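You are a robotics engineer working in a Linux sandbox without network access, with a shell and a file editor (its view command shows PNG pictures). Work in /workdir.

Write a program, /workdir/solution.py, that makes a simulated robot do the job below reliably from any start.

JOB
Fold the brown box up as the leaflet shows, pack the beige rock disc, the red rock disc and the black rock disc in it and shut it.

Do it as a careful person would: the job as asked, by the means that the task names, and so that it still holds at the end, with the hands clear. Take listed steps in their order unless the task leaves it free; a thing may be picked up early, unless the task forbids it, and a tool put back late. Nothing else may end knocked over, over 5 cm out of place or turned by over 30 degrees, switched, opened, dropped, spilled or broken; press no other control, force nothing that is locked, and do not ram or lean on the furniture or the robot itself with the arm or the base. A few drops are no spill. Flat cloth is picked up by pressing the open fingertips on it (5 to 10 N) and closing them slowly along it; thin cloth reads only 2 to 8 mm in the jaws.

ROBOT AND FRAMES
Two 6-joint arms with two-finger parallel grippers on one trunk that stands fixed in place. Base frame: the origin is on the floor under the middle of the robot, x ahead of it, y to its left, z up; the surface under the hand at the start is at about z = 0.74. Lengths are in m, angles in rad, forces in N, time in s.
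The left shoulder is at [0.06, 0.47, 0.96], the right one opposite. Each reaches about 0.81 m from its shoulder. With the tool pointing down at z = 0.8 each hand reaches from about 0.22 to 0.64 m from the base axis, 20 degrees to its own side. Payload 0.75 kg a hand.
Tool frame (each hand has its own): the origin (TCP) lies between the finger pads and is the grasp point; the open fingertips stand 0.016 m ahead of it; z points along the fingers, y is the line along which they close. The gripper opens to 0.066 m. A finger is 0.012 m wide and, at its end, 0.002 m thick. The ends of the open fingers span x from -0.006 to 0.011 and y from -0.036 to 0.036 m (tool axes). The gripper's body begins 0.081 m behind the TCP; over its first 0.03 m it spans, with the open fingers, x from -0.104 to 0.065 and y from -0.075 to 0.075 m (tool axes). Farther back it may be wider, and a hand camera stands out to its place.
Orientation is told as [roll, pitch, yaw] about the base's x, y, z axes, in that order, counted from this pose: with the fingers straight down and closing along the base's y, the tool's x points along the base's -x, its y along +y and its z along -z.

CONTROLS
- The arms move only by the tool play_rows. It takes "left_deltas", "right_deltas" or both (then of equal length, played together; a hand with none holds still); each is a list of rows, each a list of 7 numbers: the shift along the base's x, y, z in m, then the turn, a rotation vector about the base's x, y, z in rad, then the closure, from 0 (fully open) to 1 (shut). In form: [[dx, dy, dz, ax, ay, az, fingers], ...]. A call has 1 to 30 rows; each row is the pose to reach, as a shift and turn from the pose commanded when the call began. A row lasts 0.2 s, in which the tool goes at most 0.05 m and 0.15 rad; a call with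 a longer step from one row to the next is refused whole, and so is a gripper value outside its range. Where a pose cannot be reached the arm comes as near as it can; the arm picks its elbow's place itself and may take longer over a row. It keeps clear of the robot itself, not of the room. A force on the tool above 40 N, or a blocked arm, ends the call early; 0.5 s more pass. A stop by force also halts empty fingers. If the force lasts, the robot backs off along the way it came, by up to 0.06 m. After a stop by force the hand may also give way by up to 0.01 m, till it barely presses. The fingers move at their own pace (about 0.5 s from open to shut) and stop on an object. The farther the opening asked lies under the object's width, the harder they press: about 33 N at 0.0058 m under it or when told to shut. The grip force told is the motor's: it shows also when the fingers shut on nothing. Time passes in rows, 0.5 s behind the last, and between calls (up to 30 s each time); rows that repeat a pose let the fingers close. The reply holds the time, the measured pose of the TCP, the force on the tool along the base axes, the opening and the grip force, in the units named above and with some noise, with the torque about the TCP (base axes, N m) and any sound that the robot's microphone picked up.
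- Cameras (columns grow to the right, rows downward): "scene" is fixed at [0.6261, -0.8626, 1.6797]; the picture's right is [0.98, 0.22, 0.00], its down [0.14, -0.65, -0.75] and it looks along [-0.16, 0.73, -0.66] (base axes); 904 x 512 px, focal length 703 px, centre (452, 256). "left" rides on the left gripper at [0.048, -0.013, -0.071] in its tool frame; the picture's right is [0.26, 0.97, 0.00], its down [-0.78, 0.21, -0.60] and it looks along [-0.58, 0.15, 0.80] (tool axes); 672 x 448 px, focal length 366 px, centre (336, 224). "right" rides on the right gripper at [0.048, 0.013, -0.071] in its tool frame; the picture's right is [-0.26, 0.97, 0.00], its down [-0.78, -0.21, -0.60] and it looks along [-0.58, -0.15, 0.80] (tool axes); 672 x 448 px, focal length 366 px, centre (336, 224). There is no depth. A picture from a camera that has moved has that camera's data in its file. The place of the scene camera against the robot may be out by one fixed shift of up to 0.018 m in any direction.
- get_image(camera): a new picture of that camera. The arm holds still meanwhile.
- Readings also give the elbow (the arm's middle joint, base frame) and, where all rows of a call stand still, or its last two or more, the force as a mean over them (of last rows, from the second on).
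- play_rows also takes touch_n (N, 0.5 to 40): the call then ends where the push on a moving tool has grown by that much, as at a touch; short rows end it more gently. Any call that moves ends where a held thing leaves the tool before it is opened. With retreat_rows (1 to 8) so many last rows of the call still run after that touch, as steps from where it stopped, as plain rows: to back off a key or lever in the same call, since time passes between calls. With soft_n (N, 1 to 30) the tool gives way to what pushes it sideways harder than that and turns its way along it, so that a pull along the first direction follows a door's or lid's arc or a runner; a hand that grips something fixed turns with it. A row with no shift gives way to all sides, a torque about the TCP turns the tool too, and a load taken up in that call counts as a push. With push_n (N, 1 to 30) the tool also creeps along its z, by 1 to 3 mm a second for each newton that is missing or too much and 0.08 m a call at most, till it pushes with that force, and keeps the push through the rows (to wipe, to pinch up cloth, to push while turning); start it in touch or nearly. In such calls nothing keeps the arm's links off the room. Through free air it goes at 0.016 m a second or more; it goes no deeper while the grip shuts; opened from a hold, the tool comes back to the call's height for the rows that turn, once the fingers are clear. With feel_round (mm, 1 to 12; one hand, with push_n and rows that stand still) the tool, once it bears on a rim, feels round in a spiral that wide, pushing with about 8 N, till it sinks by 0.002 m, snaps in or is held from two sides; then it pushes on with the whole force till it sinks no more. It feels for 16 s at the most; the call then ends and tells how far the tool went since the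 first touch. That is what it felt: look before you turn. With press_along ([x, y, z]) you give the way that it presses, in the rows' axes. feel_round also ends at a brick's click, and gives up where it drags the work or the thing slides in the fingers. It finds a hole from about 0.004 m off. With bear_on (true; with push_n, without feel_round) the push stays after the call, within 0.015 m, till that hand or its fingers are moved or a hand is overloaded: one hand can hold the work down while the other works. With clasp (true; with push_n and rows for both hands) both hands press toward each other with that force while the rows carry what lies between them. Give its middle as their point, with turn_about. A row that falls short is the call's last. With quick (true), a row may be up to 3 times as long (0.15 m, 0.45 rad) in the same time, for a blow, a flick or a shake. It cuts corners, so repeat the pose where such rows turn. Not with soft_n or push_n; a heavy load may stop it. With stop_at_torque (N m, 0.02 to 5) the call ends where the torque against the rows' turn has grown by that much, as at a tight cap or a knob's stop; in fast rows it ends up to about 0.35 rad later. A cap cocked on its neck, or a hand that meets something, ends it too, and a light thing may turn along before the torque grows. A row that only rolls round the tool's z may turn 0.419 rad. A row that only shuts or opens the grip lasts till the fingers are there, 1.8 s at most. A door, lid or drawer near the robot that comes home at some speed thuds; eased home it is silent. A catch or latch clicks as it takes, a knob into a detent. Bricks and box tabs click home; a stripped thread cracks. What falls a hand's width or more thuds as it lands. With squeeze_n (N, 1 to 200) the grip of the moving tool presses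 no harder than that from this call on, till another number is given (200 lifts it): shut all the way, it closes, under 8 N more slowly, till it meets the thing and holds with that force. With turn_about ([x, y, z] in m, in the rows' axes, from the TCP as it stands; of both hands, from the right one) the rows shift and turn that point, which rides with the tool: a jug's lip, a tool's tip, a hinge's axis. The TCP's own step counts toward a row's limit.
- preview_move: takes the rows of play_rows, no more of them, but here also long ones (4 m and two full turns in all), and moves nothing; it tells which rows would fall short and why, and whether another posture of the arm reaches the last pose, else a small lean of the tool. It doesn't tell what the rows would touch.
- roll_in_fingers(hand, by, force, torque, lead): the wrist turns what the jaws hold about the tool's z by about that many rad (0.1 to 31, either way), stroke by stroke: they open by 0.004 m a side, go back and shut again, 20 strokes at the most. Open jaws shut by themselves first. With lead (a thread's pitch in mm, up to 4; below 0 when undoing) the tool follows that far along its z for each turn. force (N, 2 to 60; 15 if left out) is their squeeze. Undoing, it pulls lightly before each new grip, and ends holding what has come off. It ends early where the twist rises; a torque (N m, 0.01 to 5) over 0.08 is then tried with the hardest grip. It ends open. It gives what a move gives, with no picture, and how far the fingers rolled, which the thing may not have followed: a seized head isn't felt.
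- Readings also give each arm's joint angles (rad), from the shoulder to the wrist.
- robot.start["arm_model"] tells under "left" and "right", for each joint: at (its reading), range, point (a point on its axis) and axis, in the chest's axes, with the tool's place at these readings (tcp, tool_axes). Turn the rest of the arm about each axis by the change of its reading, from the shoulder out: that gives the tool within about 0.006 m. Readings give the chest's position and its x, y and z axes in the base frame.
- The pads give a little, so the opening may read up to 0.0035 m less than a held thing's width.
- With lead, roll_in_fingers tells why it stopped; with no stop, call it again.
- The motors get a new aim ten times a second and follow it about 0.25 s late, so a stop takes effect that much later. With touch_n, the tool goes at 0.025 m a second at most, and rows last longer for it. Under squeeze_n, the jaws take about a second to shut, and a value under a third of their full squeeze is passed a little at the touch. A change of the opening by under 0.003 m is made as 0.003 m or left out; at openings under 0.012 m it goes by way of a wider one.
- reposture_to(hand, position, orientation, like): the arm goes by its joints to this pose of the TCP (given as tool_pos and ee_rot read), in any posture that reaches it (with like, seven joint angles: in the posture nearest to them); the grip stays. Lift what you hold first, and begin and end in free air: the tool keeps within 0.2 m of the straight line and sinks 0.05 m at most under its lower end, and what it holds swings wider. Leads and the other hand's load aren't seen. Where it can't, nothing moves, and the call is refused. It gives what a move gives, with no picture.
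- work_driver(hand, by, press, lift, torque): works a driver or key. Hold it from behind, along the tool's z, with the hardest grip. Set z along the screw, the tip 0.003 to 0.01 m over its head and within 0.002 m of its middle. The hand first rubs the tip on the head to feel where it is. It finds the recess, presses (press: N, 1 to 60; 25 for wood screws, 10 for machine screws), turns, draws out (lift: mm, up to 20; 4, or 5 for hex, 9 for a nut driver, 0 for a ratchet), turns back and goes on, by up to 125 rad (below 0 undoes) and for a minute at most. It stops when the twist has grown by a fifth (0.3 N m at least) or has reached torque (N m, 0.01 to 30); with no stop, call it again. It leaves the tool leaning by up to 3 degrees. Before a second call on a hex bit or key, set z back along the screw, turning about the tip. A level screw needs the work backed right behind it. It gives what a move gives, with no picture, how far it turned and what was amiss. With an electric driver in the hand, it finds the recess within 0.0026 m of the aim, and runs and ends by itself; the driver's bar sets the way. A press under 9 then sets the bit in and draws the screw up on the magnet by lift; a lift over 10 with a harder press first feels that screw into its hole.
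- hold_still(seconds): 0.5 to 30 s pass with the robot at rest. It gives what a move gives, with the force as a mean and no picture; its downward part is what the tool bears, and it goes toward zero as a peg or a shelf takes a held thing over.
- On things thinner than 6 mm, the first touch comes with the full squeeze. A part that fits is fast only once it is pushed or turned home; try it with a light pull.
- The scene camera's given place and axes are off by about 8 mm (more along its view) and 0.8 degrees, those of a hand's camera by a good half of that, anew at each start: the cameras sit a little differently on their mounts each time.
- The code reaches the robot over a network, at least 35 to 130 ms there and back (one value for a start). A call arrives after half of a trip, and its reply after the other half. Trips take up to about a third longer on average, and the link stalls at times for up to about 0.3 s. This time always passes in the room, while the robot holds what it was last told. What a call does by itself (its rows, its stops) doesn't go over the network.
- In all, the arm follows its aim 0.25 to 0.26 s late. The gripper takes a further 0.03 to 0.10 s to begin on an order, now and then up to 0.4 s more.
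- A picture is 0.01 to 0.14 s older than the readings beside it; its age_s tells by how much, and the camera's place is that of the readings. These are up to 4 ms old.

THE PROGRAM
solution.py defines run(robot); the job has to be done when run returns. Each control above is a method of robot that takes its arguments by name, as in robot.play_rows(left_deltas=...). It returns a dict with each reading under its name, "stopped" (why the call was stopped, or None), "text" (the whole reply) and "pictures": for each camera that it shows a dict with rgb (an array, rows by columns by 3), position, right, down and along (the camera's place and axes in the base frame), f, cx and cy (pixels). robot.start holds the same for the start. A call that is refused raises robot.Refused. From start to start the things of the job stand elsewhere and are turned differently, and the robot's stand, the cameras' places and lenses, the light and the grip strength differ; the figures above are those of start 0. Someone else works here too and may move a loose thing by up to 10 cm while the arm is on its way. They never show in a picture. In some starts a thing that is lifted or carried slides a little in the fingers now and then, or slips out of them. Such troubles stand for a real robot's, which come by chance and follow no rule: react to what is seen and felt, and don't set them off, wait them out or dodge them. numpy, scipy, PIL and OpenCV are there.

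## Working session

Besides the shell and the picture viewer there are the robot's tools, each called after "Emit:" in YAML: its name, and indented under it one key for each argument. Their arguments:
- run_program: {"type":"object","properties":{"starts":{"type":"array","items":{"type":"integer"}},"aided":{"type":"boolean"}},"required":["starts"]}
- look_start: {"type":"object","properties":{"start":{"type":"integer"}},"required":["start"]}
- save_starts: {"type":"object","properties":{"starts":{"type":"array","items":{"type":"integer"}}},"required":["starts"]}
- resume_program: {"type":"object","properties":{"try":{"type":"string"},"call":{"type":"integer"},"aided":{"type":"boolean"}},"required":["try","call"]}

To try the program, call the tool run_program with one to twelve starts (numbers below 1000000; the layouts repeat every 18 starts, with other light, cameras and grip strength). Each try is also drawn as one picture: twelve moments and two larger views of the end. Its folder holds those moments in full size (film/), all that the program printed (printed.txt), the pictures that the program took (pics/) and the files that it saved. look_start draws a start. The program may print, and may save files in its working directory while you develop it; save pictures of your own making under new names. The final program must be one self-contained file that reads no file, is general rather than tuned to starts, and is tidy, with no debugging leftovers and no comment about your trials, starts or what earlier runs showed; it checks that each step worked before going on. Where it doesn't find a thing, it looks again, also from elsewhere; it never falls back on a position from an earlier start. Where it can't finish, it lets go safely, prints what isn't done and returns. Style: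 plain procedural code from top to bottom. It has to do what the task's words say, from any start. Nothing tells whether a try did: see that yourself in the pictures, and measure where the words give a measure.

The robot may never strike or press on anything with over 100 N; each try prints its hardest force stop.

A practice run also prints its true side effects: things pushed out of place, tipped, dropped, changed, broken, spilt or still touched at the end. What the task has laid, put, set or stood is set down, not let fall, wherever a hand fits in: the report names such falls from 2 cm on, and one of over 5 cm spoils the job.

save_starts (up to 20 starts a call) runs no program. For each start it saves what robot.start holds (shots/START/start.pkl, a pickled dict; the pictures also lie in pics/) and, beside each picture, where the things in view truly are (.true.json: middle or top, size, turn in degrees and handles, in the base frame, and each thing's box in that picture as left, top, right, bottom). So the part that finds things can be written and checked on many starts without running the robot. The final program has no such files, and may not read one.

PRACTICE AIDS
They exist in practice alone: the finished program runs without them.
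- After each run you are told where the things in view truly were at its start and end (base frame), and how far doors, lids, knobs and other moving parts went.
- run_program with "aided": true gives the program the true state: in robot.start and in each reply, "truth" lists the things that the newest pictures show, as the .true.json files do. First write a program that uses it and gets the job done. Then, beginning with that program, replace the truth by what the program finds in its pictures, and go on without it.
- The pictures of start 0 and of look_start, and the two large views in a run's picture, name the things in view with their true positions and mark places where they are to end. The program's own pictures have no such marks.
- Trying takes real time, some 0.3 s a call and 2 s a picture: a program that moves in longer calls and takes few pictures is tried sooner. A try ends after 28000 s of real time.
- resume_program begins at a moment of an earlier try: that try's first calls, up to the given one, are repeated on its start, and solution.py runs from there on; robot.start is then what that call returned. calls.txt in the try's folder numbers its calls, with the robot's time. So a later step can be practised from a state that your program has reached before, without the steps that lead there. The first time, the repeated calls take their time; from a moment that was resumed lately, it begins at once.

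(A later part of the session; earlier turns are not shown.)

```bash
cd /workdir && cat src/0_head.py src/1_arm.py src/2_box.py
```

```text
"""Folds the brown mailer box, packs the three rock discs into it and shuts it.

Places on the box are told in its own frame, in mm and degrees: the origin lies on the table under the middle of
the base, X runs to the right side wall and Y toward the lid. A hinge reads 0 when flat and 90 when folded.
Card springs back by about two fifths, so every hinge is bent well past the angle at which it has to stay.
Poses in the base frame are pairs of a position (m) and a rotation matrix.
"""
import re

import cv2
import numpy as np
from scipy.optimize import least_squares
from scipy.spatial.transform import Rotation

HANDS = ('left', 'right')
OTHER = {'left': 'right', 'right': 'left'}
SIDE = {'left': 1, 'right': -1}
UP = np.array([0., 0., 1.])
TABLE = 0.74
S = {}


class Trouble(Exception):
    """A step did not go as planned."""


# ---------------------------------------------------------------- small geometry

def sin(degrees):
    return np.sin(np.radians(degrees))


def cos(degrees):
    return np.cos(np.radians(degrees))


def unit(v):
    return np.asarray(v, float) / np.linalg.norm(v)


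def turn(axis, angle):
    """Rotation by angle (rad) about a unit axis."""
    K = np.array([[0, -axis[2], axis[1]], [axis[2], 0, -axis[0]], [-axis[1], axis[0], 0]])
    return np.eye(3) + np.sin(angle) * K + (1 - np.cos(angle)) * K @ K


def from_rotvec(w):
    return Rotation.from_rotvec(w).as_matrix()


def to_rotvec(R):
    return Rotation.from_matrix(R).as_rotvec()


def axes(z, y):
    """Tool axes with the fingers along z that close along y."""
    z = unit(z)
    y = unit(np.asarray(y, float) - z * np.dot(y, z))
    return np.c_[np.cross(y, z), y, z]


def heading(azimuth):
    return np.array([cos(azimuth), sin(azimuth), 0])


def lean(azimuth, tilt):
    """Direction of fingers that point down, with their tips swung out toward the azimuth."""
    return heading(azimuth) * sin(tilt) - UP * cos(tilt)


def blend(keys, steps):
    """Straight runs through the key rows, in which no column changes by more than its step."""
    keys = np.array(keys, float)
    rows = [keys[0]]
    for a, b in zip(keys[:-1], keys[1:]):
        n = max(1, int(np.ceil((abs(b - a) / steps).max() - 1e-9)))
        rows += [a + (b - a) * k / n for k in range(1, n + 1)]
    return rows


def between(a, b, step, swing=0.09, least=1):
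    """Poses on the straight way from a (left out) to b."""
    d, w = b[0] - a[0], to_rotvec(b[1] @ a[1].T)
    n = int(max(least, np.ceil(np.linalg.norm(d) / step), np.ceil(np.linalg.norm(w) / swing)))
    return [(a[0] + d * k / n, from_rotvec(w * k / n) @ a[1]) for k in range(1, n + 1)]


def shifted(pose, by):
    return pose[0] + by, pose[1]


# ---------------------------------------------------------------- the arms

DOWN = np.diag([-1., 1., -1.])
TOOL_AT_ZERO = np.array([[0, 0, 1.], [0, 1, 0], [-1, 0, 0]])
JOINT_ZERO = np.array([0, 0, np.pi / 2, 0, 0, 0])
JOINT_RANGE = np.array([[-3.05, 3.05], [-1.815, 1.2217], [0.035, 3.106], [-3.05, 3.05], [-1.8326, 2.199], [-3.05, 3.05]])
JOINT_POINTS = np.array([[0.06, 0.47, 0.912], [0.06, 0.47, 0.96], [0.1196, 0.47, 1.26], [0.3196, 0.47, 1.26],
                         [0.4195, 0.47, 1.26], [0.5242, 0.47, 1.26], [0.6193, 0.47, 1.26]])
FRICTION = np.array([2, 13.5, 5.5, 2.5, 2.5, 2]) * 1e-3     # rad by which each joint trails its command
GIVE = np.array([0, 3, 1.8, 12, 6, 70]) * 1e-3              # rad of sag for each N m of the arm's weight
STIFFNESS = np.array([57, 265, 227, 50, 55, 25.])           # N m / rad
TIP = np.array([0.003, 0, 0.016])
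OPEN = 66.
PARK = {'left': (np.array([0.33, 0.38, 1.05]), DOWN), 'right': (np.array([0.33, -0.38, 1.05]), DOWN)}

# The hand as corner points and as balls (x, y, distance behind the fingertips[, radius]).
HULL = np.array([(a * (0.008 + 0.022 * k), b * (0.021 + 0.029 * k), 0.095 * k)
                 for k in np.linspace(0, 1, 9) for a in (1, -1) for b in (1, -1)]
                + [(x, y, d) for d in (0.092, 0.116) for x in (0.018, -0.018) for y in np.linspace(-0.072, 0.072, 5)]
                + [(-0.103, y, d) for y in (-0.024, 0.024) for d in (0.124, 0.15)]
                + [(0.054, y, d) for y in (-0.02, 0.02) for d in (0.094, 0.12)])
BALLS = np.array([(0, b * y, d, r) for b in (1, -1) for y, d, r in ((0.033, 0.003, 0.004), (0.036, 0.03, 0.013))]
                 + [(x, y, 0.062, 0.015) for y in (0.04, -0.04) for x in (-0.013, 0.013)]
                 + [(x, y, 0.11, 0.018) for x in (-0.012, 0.012) for y in (-0.06, -0.02, 0.02, 0.06)]
                 + [(-0.085, 0, 0.135, 0.036), (-0.05, 0, 0.15, 0.025), (0.05, 0, 0.1, 0.022), (0, 0, 0.15, 0.036),
                    (0, 0, 0.18, 0.04), (0, 0, 0.216, 0.045)])


def forward(hand, q):
    """TCP position and axes, and a point on and the direction of each joint's axis."""
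    s = SIDE[hand]
    home = JOINT_POINTS * [1, s, 1]
    R, t, points, directions = np.eye(3), np.zeros(3), [], []
    for point, axis, angle in zip(home, ([0, 0, -s], [0, 1, 0], [0, 1, 0], [-s, 0, 0], [0, 1, 0], [-s, 0, 0]),
                                  q - JOINT_ZERO):
        points.append(R @ point + t)
        directions.append(R @ axis)
        Q = turn(directions[-1], angle)
        R, t = Q @ R, Q @ (t - points[-1]) + points[-1]
    return R @ home[6] + t, R @ TOOL_AT_ZERO, np.array(points), np.array(directions)


def inverse(hand, pose):
    """Joint angles for a TCP pose, and the least reserve to a limit (below 0: out of reach)."""
    s = SIDE[hand]
    upper, fore, offset = 0.30586, 0.2999, np.arctan2(0.0596, 0.3)
    wrist = pose[0] - 0.1998 * pose[1][:, 2] - JOINT_POINTS[1] * [1, s, 1]
    azimuth, span = np.arctan2(wrist[1], wrist[0]), np.linalg.norm(wrist)
    d = np.clip(span, 0.05, upper + fore - 1e-4)
    shoulder = (np.pi / 2 - np.arctan2(wrist[2], np.hypot(*wrist[:2])) - offset
                - np.arccos((upper ** 2 + d ** 2 - fore ** 2) / (2 * upper * d)))
    elbow = np.pi + offset - np.arccos((upper ** 2 + fore ** 2 - d ** 2) / (2 * upper * fore))
    M = (turn(UP, azimuth) @ turn([0, 1, 0], shoulder + elbow - np.pi / 2)).T @ pose[1] @ TOOL_AT_ZERO.T
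    q = np.array([-s * azimuth, shoulder, elbow, -s * np.arctan2(M[1, 0], -M[2, 0]),
                  np.arccos(np.clip(M[0, 0], -1, 1)), -s * np.arctan2(M[0, 1], M[0, 2])])
    return q, min((q - JOINT_RANGE[:, 0]).min(), (JOINT_RANGE[:, 1] - q).min(), (upper + fore - span) * 10)


def sag(hand, q):
    """How far the arm's weight bends each joint."""
    _, R, P, A = forward(hand, q)
    masses = ((1, 0.79, 0.3 * P[1] + 0.7 * P[2]), (2, 0.32, 0.45 * P[2] + 0.55 * P[3]), (3, 0.41, (P[3] + P[4]) / 2),
              (4, 0.115, P[4] + 0.047 * R[:, 2]), (5, 0.6, P[4] + 0.11 * R[:, 2] - 0.01 * R[:, 0]))
    torque = np.zeros(6)
    for j, mass, centre in masses:
        torque[:j + 1] += (np.cross(centre - P[:j + 1], -9.81 * mass * UP) * A[:j + 1]).sum(1)
    return torque * GIVE


def joints(hand):
    return np.array(S['reading'][hand + '_joint angles'])[[0, 1, 3, 4, 5, 6]]


def tool(hand):
    """Where the hand truly is."""
    return forward(hand, joints(hand) + S['calibration'][hand][:6])[:2]


def opening(hand):
    return S['reading'][hand + '_grip_width'] * 1e3


def on_hand(pose, points):
    return pose[0] + np.c_[points[:, :2], TIP[2] - points[:, 2]] @ pose[1].T


def arm_balls(hand, pose):
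    P = forward(hand, inverse(hand, pose)[0])[2]
    forearm = P[4] + (P[2] - P[4]) * np.array([[0.25], [0.5], [0.75], [1]])
    return np.vstack([on_hand(pose, BALLS), forearm]), np.r_[BALLS[:, 3], [0.04] * 4]


def gap(hand, pose, other_pose):
    """Free space between the two arms."""
    (a, ra), (b, rb) = arm_balls(hand, pose), arm_balls(OTHER[hand], other_pose)
    return (np.linalg.norm(a[:, None] - b, axis=2) - ra[:, None] - rb).min()


def reserves(hand, pose):
    """Distance of a pose from the joint limits, the stretched wrist and the robot's own deck; 1 is plenty."""
    q, limit = inverse(hand, pose)
    P = on_hand(pose, HULL)
    off_deck = np.maximum(np.maximum(0.780 - P[:, 2], P[:, 2] - 0.837), 0)
    return limit / 0.06, (q[4] - 0.12) / 0.15, (2.7 - abs(q[3])) / 0.3, (P[:, 0] + 5 * off_deck - 0.1786).min() / 0.012


def room(hand, pose):
    return min(*reserves(hand, pose), 0.3 + gap(hand, pose, S['aim'][OTHER[hand]]) / 0.025)


# ---------------------------------------------------------------- the box

CARD = 2.6
HALF = CARD / 2
RIM = 45.8


def make_panels():
    """For each panel of the flat blank: its parent, a point on its hinge, the hinge's axis and its outline."""
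    def mirrored(half):
        return half + [(-x, y) for x, y in half[::-1]]

    panels = {
        'base': (None, (0, 0), (1, 0), mirrored([(96.5, -61.5), (96.5, 61.5)])),
        'front': ('base', (0, -61.5), (-1, 0), mirrored([(97.8, -104.7), (97.8, -64), (96.5, -61.5)])),
        'top': ('front', (0, -104.7), (-1, 0), mirrored([(94.5, -111.4), (94.5, -104.7)])),
        'inner': ('top', (0, -111.4), (-1, 0),
                  mirrored([(36.5, -153), (37.5, -155.6), (69, -155.6), (70, -152.9), (92.3, -152.9), (94.5, -111.4)])),
        'back': ('base', (0, 61.5), (1, 0), mirrored([(96.5, 61.5), (96.5, 104.7)])),
        'lid': ('back', (0, 104.7), (1, 0), mirrored([(92.6, 104.7), (92.6, 218.1)])),
        'flap': ('lid', (0, 218), (1, 0), mirrored([(86.8, 218.1), (75.6, 252.5)]))}
    for side, s in (('right', 1), ('left', -1)):
        for name, parent, point, axis, outline in (
                (side, 'base', (s * 96.5, 0), (0, -s), [(96.5, -58.3), (139.8, -58.3), (139.8, 58.3), (96.5, 58.3)]),
                (side + ' front ear', side, (0, -58.3), (-1, 0),
                 [(99.6, -114), (128, -114), (138, -94.5), (138, -58.3), (99.6, -58.3)]),
                (side + ' back ear', side, (0, 58.3), (1, 0),
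                 [(99.4, 58.3), (138, 58.3), (138, 89), (127.7, 108.7), (99.4, 108.7)]),
                (side + ' wing', 'lid', (s * 92, 0), (0, -s),
                 [(92.6, 110.9), (99, 112.2), (106, 117), (113, 124.5), (120, 135), (126.9, 148.8), (126.9, 197.7),
                  (92.6, 211.4)])):
            panels[name] = (parent, point, axis, [(s * x, y) for x, y in outline][::s])
    return {name: (parent, np.r_[point, 0.], np.r_[axis, 0.], np.array(outline, float))
            for name, (parent, point, axis, outline) in panels.items()}


PANELS = make_panels()
NAMES = list(PANELS)
SLOTS = [np.array([(s * x, y) for x, y in ((35, -57.2), (35, -52.8), (71.5, -52.8), (71.5, -57.2))][::s]) for s in (1, -1)]


def folded(folds):
    """Each panel's rotation and shift from the flat blank to the box frame."""
    frames = {'base': (np.eye(3), UP * HALF)}
    for name, (parent, point, axis, _) in PANELS.items():
        if parent:
            (R, t), Q = frames[parent], turn(axis, np.radians(folds.get(name, 0)))
            frames[name] = (R @ Q, t + R @ (point - Q @ point))
    return frames


def box_axes(place=None):
    return turn(UP, (S['place'] if place is None else place)[2])


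def from_box(points, place=None):
    place = S['place'] if place is None else place
    return np.asarray(points, float) @ box_axes(place).T * 1e-3 + [place[0], place[1], TABLE]


def to_box(points):
    return (points - from_box([0, 0, 0])) @ box_axes() * 1e3


def at(point, R, finger=0.):
    """Hand pose with a fingertip, so far along the tool's y, on a point of the box frame; R in the box's axes."""
    R = box_axes() @ R
    return from_box(point) - R @ (TIP + [0, finger * 1e-3, 0]), R


def on_panel(name, folds, point, z, y):
    """Like at(), with the point and the tool's axes told on the flat blank and carried along with a panel."""
    R, t = folded(folds)[name]
    return at(R @ point + t, axes(R @ z, R @ y))


def tip(hand, finger=0.):
    p, R = tool(hand)
    return to_box(p + R @ (TIP + [0, finger * 1e-3, 0]))
```

```bash
cd /workdir && cat src/3_sight.py src/4_look.py
```

```text
# ---------------------------------------------------------------- seeing the box

def make_edges(step=4.):
    """Points on the cut edges: panel, place, outward normal and direction on the flat blank."""
    rows = []
    for index, (name, (_, _, _, outline)) in enumerate(PANELS.items()):
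        others = [p[3].astype('f4') for other, p in PANELS.items() if other != name]
        for ring in [outline] + (SLOTS if name == 'base' else []):
            for a, b in zip(ring, np.roll(ring, -1, 0)):
                n, d = int(np.linalg.norm(b - a) / step), unit(b - a)
                for u in (np.arange(n) + 0.5) / n if n > 1 else []:
                    p, normal = a + (b - a) * u, np.array([d[1], -d[0]])
                    hinge = any(cv2.pointPolygonTest(o, tuple(p + 0.7 * normal), False) >= 0 for o in others)
                    rows.append(np.r_[index, p, 0, normal, 0, d, 0, not hinge])
    return np.array(rows)


EDGES = make_edges()


def prepared(shot, name):
    """Adds colour maps, measured against the green table so that light and colour cast drop out."""
    rgb = cv2.GaussianBlur(shot['rgb'].astype('f4'), (0, 0), 0.7) + 6
    red, warm, bright = np.log(rgb[..., 0] / rgb[..., 1]), np.log(rgb[..., 1] / rgb[..., 2]), rgb.mean(2)
    green = (red < -0.03) & (warm > 0) & (bright > 70)
    if green.mean() > (0.2 if name in S['green'] else 0.01):
        counts, bins = np.histogram(red[green], np.arange(-0.5, 0, 0.01))
        green &= abs(red - bins[np.argmax(counts)]) < 0.04
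        S['green'][name] = [np.median(m[green]) for m in (red, warm, bright)]
    red0, warm0, bright0 = S['green'].get(name, S['green']['scene'])
    red, warm, bright = red - red0, warm - warm0, bright / bright0
    table = (red - 0.5 * warm < 0.085) & (red < 0.12) & (warm > -0.1) & (bright > 0.3)
    card = (red > 0.2) & (red + warm > 0.3) & (bright > 0.25)
    return dict(shot, name=name, red=red, warm=warm, bright=bright, table=table.astype('f4'), card=card.astype('f4'),
                told=(np.array(shot['position'], float),
                      Rotation.from_matrix(np.array([shot['right'], shot['down'], shot['along']]).T).as_matrix()))


def camera(pic, calibration=None):
    """True position and axes of a picture's camera."""
    x = S['calibration'][pic['name']] if calibration is None else calibration
    if pic['name'] == 'scene':
        return pic['told'][0] + x[:3], from_rotvec(x[3:]) @ pic['told'][1]
    p0, R0 = forward(pic['name'], pic['joints'])[:2]
    p, R = forward(pic['name'], pic['joints'] + x[:6])[:2]
    return p + R @ (R0.T @ (pic['told'][0] - p0) + x[6:9]), R @ from_rotvec(x[9:]) @ R0.T @ pic['told'][1]


def project(pic, cam, points):
    Q = (points - cam[0]) @ cam[1]
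    return Q[..., :2] / np.maximum(Q[..., 2:], 0.01) * pic['f'] + [pic['cx'] - 0.5, pic['cy'] - 0.5]


def sample(image, pixels):
    pixels = pixels.astype('f4').reshape(len(pixels), -1, 2)
    return cv2.remap(image, pixels[..., 0], pixels[..., 1], cv2.INTER_LINEAR)


def silhouette(pic, cam, place, frames):
    mask = np.zeros(pic['red'].shape, np.uint8)

    def fill(name, ring, z, value):
        points = from_box(np.c_[ring, np.full(len(ring), z)] @ frames[name][0].T + frames[name][1], place)
        cv2.fillPoly(mask, [np.round(np.clip(project(pic, cam, points), -4000, 4000) * 8).astype('i4')], value, shift=3)

    for name, panel in PANELS.items():
        for z in (HALF, 0, -HALF):
            fill(name, panel[3], z, 1)
        for slot in SLOTS if name == 'base' else []:
            fill(name, slot, 0, 0)
    return mask


def carried(index, points, frames, shift=1):
    """Points (or, without shift, directions) of the flat blank, carried to the box frame by their panels."""
    index = index.astype(int)
    R, t = (np.array([frames[name][k] for name in NAMES]) for k in (0, 1))
    return np.einsum('nij,nj->ni', R[index], points) + shift * t[index]


def outline(pic, cam, place, folds):
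    """Edge points that should stand out against the table: panel, place on the blank, pixel, outward direction."""
    frames, index = folded(folds), EDGES[:, 0]
    eye = (cam[0] - from_box([0, 0, 0], place)) @ box_axes(place) * 1e3
    view = np.array([(eye - frames[name][1]) @ frames[name][0] for name in NAMES])[index.astype(int)] - EDGES[:, 1:4]
    face = np.sign(view[:, 2])
    points = EDGES[:, 1:4] + UP * (HALF * face * np.where((view * EDGES[:, 4:7]).sum(1) > 0, -1, 1))[:, None]
    world, ahead = (from_box(carried(index, points + k * EDGES[:, 7:10], frames), place) for k in (0, 1))
    pixels = project(pic, cam, world)
    normal = (project(pic, cam, ahead) - pixels)[:, ::-1] * [-1, 1] * face[:, None]
    normal /= np.linalg.norm(normal, axis=1)[:, None] + 1e-9
    covered = sample(silhouette(pic, cam, place, frames).astype('f4'),
                     pixels[:, None] + normal[:, None] * np.array([[-2], [2.2], [3.5]])) > 0.5
    keep = covered[:, 0] & ~covered[:, 1:].any(1) & ((world - cam[0]) @ cam[1][:, 2] > 0.03)
    return index[keep], points[keep], pixels[keep], normal[keep]


def matched(pic, cam, place, folds, reach):
    """Outline points, each with the line across the picture on which card really gives way to table near it."""
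    index, points, pixels, normal = outline(pic, cam, place, folds)
    if not len(index):
        return index, points, normal, index
    s = np.arange(-reach - 3, reach + 3.1, 0.5)
    red, card, table = (sample(pic[k], pixels[:, None] + normal[:, None] * s[:, None]) for k in ('red', 'card', 'table'))
    drop = (red[:, :-10] - red[:, 10:]) * (card[:, :-10] > 0.5) * (table[:, 10:] > 0.5)
    sharp = (red[:, 3:-7] - red[:, 7:-3]) * (drop > 0.15) * (1 - 0.3 * abs(s[5:-5]) / (reach + 3))
    first, rows = np.argmax(sharp, 1), np.arange(len(index))
    window = red[rows[:, None], first[:, None] + np.arange(11)]
    share = np.clip((window - window[:, -1:]) / np.maximum(window[:, :1] - window[:, -1:], 1e-3), 0, 1)
    level = (pixels * normal).sum(1) + s[first] + 0.5 * (share.sum(1) - 0.5)
    good = sharp[rows, first] > 0.05
    return index[good], points[good], normal[good], level[good]


def misfit(pic, cam, place, frames, match):
    index, points, normal, level = match
    return (project(pic, cam, from_box(carried(index, points, frames), place)) * normal).sum(1) - level


def descend(residuals, x, prior, spread, tolerance, rounds=3):
    """Robust Gauss-Newton steps; returns the parameters, their information matrix and the residuals."""
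    for _ in range(rounds):
        r = residuals(x)
        J = np.array([(residuals(x + d) - r) for d in np.diag(spread * 1e-3)]).T / (spread * 1e-3)
        weight = 1 / (1 + (r / tolerance) ** 2)
        information = J.T @ (J * weight[:, None])
        x = x - np.linalg.solve(information + np.diag(spread ** -2.), J.T @ (weight * r) + (x - prior) / spread ** 2)
    return x, information, residuals(x)


def place_camera(pic):
    """Where a camera must stand to see the flat blank as it does, with the information matrix; None if unclear."""
    cam, frames = camera(pic), folded({})
    _, _, pixels, normal = outline(pic, cam, S['place'], {})
    if len(pixels) < 60:
        return None
    nods = np.radians(np.arange(-9, 9.1, 0.75))
    turns = from_rotvec([(a, b, c) for a in nods for b in nods for c in nods[::4]])
    centre, score = [pic['cx'] - 0.5, pic['cy'] - 0.5], 0
    for side in (-1, 1):
        rays = np.c_[(pixels + 6 * side * normal - centre) / pic['f'], np.ones(len(pixels))][::2] @ turns
        score -= side * sample(pic['card'] - pic['table'], rays[..., :2] / rays[..., 2:] * pic['f'] + centre).sum(1)
    first, x = cam[1] @ turns[np.argmax(score)], np.zeros(6)

    def moved(x):
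        return cam[0] + x[:3], from_rotvec(x[3:]) @ first

    for reach in (12, 8, 5, 3, 2, 2):
        match = matched(pic, moved(x), S['place'], {}, reach)
        if len(match[0]) < 60:
            return None
        x, information, r = descend(lambda x: misfit(pic, moved(x), S['place'], frames, match), x, x,
                                    np.repeat([0.01, 0.03], 3) / np.sqrt(reach), 0.3 * reach)
    return (moved(x), information) if np.median(abs(r)) < 0.5 else None


def calibrate(pics):
    """Finds the joints' offsets, the cameras' true places and the blank's place from pictures of the flat blank."""
    views = []
    for pic in pics:
        found = place_camera(pic)
        if found:
            doubt = np.linalg.inv(found[1]) + np.diag(np.repeat([0.0004, 0.0015], 3) ** 2)
            views.append((pic, found[0], np.linalg.cholesky(np.linalg.inv(doubt)).T))
    if any(sum(view[0]['name'] == name for view in views) < n for name, n in (('left', 4), ('right', 4), ('scene', 1))):
        raise Trouble('too few clear views of the blank')
    spread = np.r_[[0.03, 0.015, 0.02, 0.05, 0.03, 0.04, 0.004, 0.004, 0.004, 0.007, 0.007, 0.002] * 2,
                   [0.02] * 3, [0.015] * 3, 1, 1, 1]
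    origin = from_box([0, 0, 0])

    def parts(x):
        return {'left': x[:12], 'right': x[12:24], 'scene': x[24:30]}

    def residuals(x):
        Q, out = turn(UP, x[32]), []
        for pic, seen, weight in views:
            p, R = camera(pic, parts(x)[pic['name']])
            out.append(weight @ np.r_[(p - origin - [x[30], x[31], 0]) @ Q + origin - seen[0], to_rotvec(Q.T @ R @ seen[1].T)])
        return np.r_[np.concatenate(out), x / spread]

    x = least_squares(residuals, np.zeros(33), loss='soft_l1', f_scale=2, x_scale=spread).x
    if np.sqrt(np.mean(residuals(x)[:-33] ** 2)) > 2.5:
        raise Trouble('the views of the blank do not agree')
    S['calibration'], S['place'] = parts(x), S['place'] + x[30:]


MAP_CORNER, MAP_CELL, MAP_SIZE = np.array([0., -0.5]), 0.004, (225, 300)


def from_above(pic, image, height=0.):
    """A picture's map laid out on a level over the table, with rows along the base's x."""
    cells = np.moveaxis(np.indices(MAP_SIZE), 0, -1) * MAP_CELL + MAP_CORNER
    return sample(image, project(pic, camera(pic), np.dstack([cells, np.full(MAP_SIZE, TABLE + height)])))


def footprint(names, place, shape=MAP_SIZE, corner=MAP_CORNER):
    mask = np.zeros(shape, np.uint8)
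    for name in names:
        ring = PANELS[name][3]
        cells = (from_box(np.c_[ring, np.zeros(len(ring))], place)[:, :2] - corner) / MAP_CELL
        cv2.fillPoly(mask, [np.round(cells[:, ::-1] * 8).astype('i4')], 1, shift=3)
    return mask


def search_blank(pic):
    """Looks for the flat blank all over the table; returns how well it fits (1 at best) and its place."""
    card, table = from_above(pic, pic['card']), from_above(pic, pic['table'])
    found = []
    for yaw in np.radians(np.arange(-180, 180, 3)):
        inside = footprint(NAMES, [0, 0, yaw], (151, 151), -75 * MAP_CELL).astype('f4')
        around = cv2.dilate(inside, np.ones((11, 11))) - inside
        score = cv2.filter2D(card - table, -1, inside / inside.sum(), borderType=cv2.BORDER_CONSTANT)
        score += cv2.filter2D(table - card, -1, around / around.sum(), borderType=cv2.BORDER_CONSTANT)
        found.append((score.max() / 2, *(np.unravel_index(score.argmax(), MAP_SIZE) * np.array(MAP_CELL) + MAP_CORNER), yaw))
    score, *place = max(found)
    return score, np.array(place)


def picture(name):
    shot = call('get_image', camera=name)['pictures'][name]
    return prepared(dict(shot, joints=None if name == 'scene' else joints(name)), name)


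def look(expected={}):
    S['folds'].update(expected)


def map_table(pic):
    pass


def work_place(work):
    return {'ears': np.array([0.368, 0.13, np.radians(-32)]), 'front': np.array([0.335, 0.08, np.radians(-35)]),
            'lid': np.array([0.315, 0.108, np.radians(-35)])}[work]


def find_disc(colour):
    return np.array([0.552, -0.099, 0.744])
```

```bash
cd /workdir && cat src/5_move.py
```

```text
# ---------------------------------------------------------------- moving

def call(name, **arguments):
    reply = getattr(S['robot'], name)(**arguments)
    if name != 'get_image':
        S['reading'] = reply
        S['clicks'] += ''.join(re.findall('heard:.*', reply['text'])).count('click')
    return reply


def row(pose, width=None, push=None, finger=0.):
    """A pose with the jaws' opening (mm) and a push (N; downward, or a vector in the box frame) of a fingertip."""
    return pose[0], pose[1], width, -UP * push if np.isscalar(push) else push, finger


def command_for(hand, pose, push=None, finger=0.):
    """What to command so that the soft, sticking joints really take a pose and push there."""
    q, limit = inverse(hand, pose)
    if limit < 0 or abs(q - inverse(hand, S['aim'][hand])[0]).max() > 1.2:
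        raise Trouble(f'a pose is out of the {hand} arm\'s reach')
    bent = q.copy()
    if push is not None:
        p, R, points, directions = forward(hand, q)
        bent += np.cross(directions, p + R @ (TIP + [0, finger * 1e-3, 0]) - points) @ box_axes() @ push / STIFFNESS
    S['sense'][hand] = np.clip(S['sense'][hand] + (bent - S['bent'][hand]) / 0.003, -1, 1)
    S['bent'][hand], S['aim'][hand] = bent, pose
    return forward(hand, bent - S['calibration'][hand][:6] - sag(hand, q) + S['bias'][hand] + FRICTION * S['sense'][hand])[:2]


def take_stock(hand):
    """Starts afresh from where the hand is."""
    S['aim'][hand], S['bent'][hand] = tool(hand), joints(hand) + S['calibration'][hand][:6]
    S['command'][hand] = forward(hand, joints(hand) - sag(hand, joints(hand)))[:2]
    S['adrift'].add(hand)


def anchor(hand):
    """After a stop the commanded pose is known only roughly; this sets it anew. The hand has to be in free air."""
    p, R = S['command'][hand]
    call('reposture_to', hand=hand, position=p.tolist(), orientation=Rotation.from_matrix(R @ DOWN).as_euler('xyz').tolist(),
         like=np.insert(inverse(hand, (p, R))[0], 2, 0).tolist())
    S['adrift'].discard(hand)


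def drive(paths, squeeze=None):
    """Plays a list of poses or rows for each hand, together."""
    plan = [{} for _ in range(max(map(len, paths.values())))]
    for hand, path in paths.items():
        for k, goals in enumerate(plan):
            p, R, width, push, finger = (*path[min(k, len(path) - 1)], None, None, 0.)[:5]
            S['width'][hand] = S['width'][hand] if width is None else width
            goals[hand] = command_for(hand, (p, R), push, finger), float(np.clip(1 - S['width'][hand] / OPEN, 0, 1))
    while plan:
        rows, reached, last = {hand: [] for hand in paths}, [], dict(S['command'])
        for k, goals in enumerate(plan):
            n = max(len(between(last[hand], goals[hand][0], 0.048, 0.145)) for hand in paths)
            reached += [k] * (n - 1) + [k + 1]
            for hand, (goal, closure) in goals.items():
                rows[hand] += [(pose, closure) for pose in between(last[hand], goal, 1, 10, n)]
                last[hand] = goal
        reply = call('play_rows', **({'squeeze_n': squeeze} if squeeze else {}), **{hand + '_deltas': [
            [*(p - S['command'][hand][0]).tolist(), *to_rotvec(R @ S['command'][hand][1].T).tolist(), closure]
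            for (p, R), closure in rows[hand][:30]] for hand in paths})
        played = min(len(reached), 30)
        if reply['stopped'] and 'left the tool' in reply['stopped']:
            played = int(re.search(r'row (\d+)', reply['stopped']).group(1))
            for hand in paths:
                S['command'][hand] = forward(hand, joints(hand) - sag(hand, joints(hand)))[:2]
                S['adrift'].add(hand)
        elif reply['stopped'] or 'out of reach' in reply['text']:
            raise Trouble(reply['stopped'] or 'an arm fell short')
        else:
            S['command'].update({hand: rows[hand][played - 1][0] for hand in paths})
        plan = plan[reached[played - 1]:]


def move(hand, pose, step=12, width=None):
    """Goes straight to a pose, so many mm in a row."""
    drive({hand: [row(p, width) for p in between(S['aim'][hand], pose, step * 1e-3) + [pose]]})


def raised(pose, high):
    return np.r_[pose[0][:2], max(pose[0][2], TABLE + high * 1e-3)], pose[1]


def route(hand, pose, high):
    """The way to a pose: up to a height (mm), across as the joints go, and down."""
    a, b = raised(S['aim'][hand], high), raised(pose, high)
    qa, qb = inverse(hand, a)[0], inverse(hand, b)[0]
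    n = int(max(np.linalg.norm(b[0] - a[0]) / 0.04, abs(qb - qa).max() / 0.14)) + 1
    across = [raised(forward(hand, qa + (qb - qa) * k / n)[:2], (a[0][2] + (b[0][2] - a[0][2]) * k / n - TABLE) * 1e3)
              for k in range(1, n)]
    return between(S['aim'][hand], a, 0.03) + across + [b] + between(b, pose, 0.025) + [pose]


def joint_error(hand):
    return np.clip(inverse(hand, S['aim'][hand])[0] - S['calibration'][hand][:6] - joints(hand), -0.02, 0.02)


def travel(hand, pose, width=None, high=90):
    """Takes the empty hand to a pose in free air, and learns from how well it got there."""
    if hand in S['adrift']:
        move(hand, raised(S['aim'][hand], high), 25)
        anchor(hand)
    drive({hand: [row(p, width if k > 2 else None) for k, p in enumerate(route(hand, pose, high))]}, 200)
    S['bias'][hand] = S['bias'][hand] + 0.5 * joint_error(hand)


def trim(hand):
    """Takes out what is left of the error of a hand that touches nothing."""
    for _ in range(3):
        if np.linalg.norm(tool(hand)[0] - S['aim'][hand][0]) < 0.0012:
            break
        error, sense = joint_error(hand), S['sense'][hand]
        S['sense'][hand] = np.where(abs(error) > 0.002, np.sign(error), sense)
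        S['bias'][hand] = S['bias'][hand] + 0.7 * np.where(S['sense'][hand] * sense > 0, error, 0.5 * error)
        drive({hand: [S['aim'][hand]] * 2})


def choose(hand, options, poses, cost=lambda *option: 0):
    """The option whose poses leave the arm the most room."""
    rated = []
    for option in options:
        path = poses(*option)
        q = np.array([inverse(hand, pose)[0] for pose in path])
        least = min(min(room(hand, pose) for pose in path), 1) - 2 * (abs(np.diff(q, axis=0)).max() > 2)
        rated.append((3 * least - cost(*option) - 0.05 * abs(q[:, 5]).max(), least, option))
    _, least, option = max(rated, default=(0, -1, None))
    if least < 0:
        raise Trouble(f'the {hand} arm has no room to work here')
    return option


def press(hand, pose, force, finger=0.):
    drive({hand: between(S['aim'][hand], pose, 0.004) + [row(pose, None, force * k, finger) for k in (0.3, 0.6, 1, 1)]})


def grip(hand, force):
    """Shuts the jaws where they are; returns what they read."""
    drive({hand: [row(S['aim'][hand], 0)] * 4}, force)
    return opening(hand)


def lift(hand, by=80, width=None):
    pose = S['aim'][hand]
    drive({hand: [row(pose, width)] * (2 if width is None else 3) + between(pose, shifted(pose, UP * by * 1e-3), 0.016)})


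def park(hand, high=90):
    travel(hand, PARK[hand], OPEN, high)


def wait(seconds):
    call('hold_still', seconds=seconds)
```

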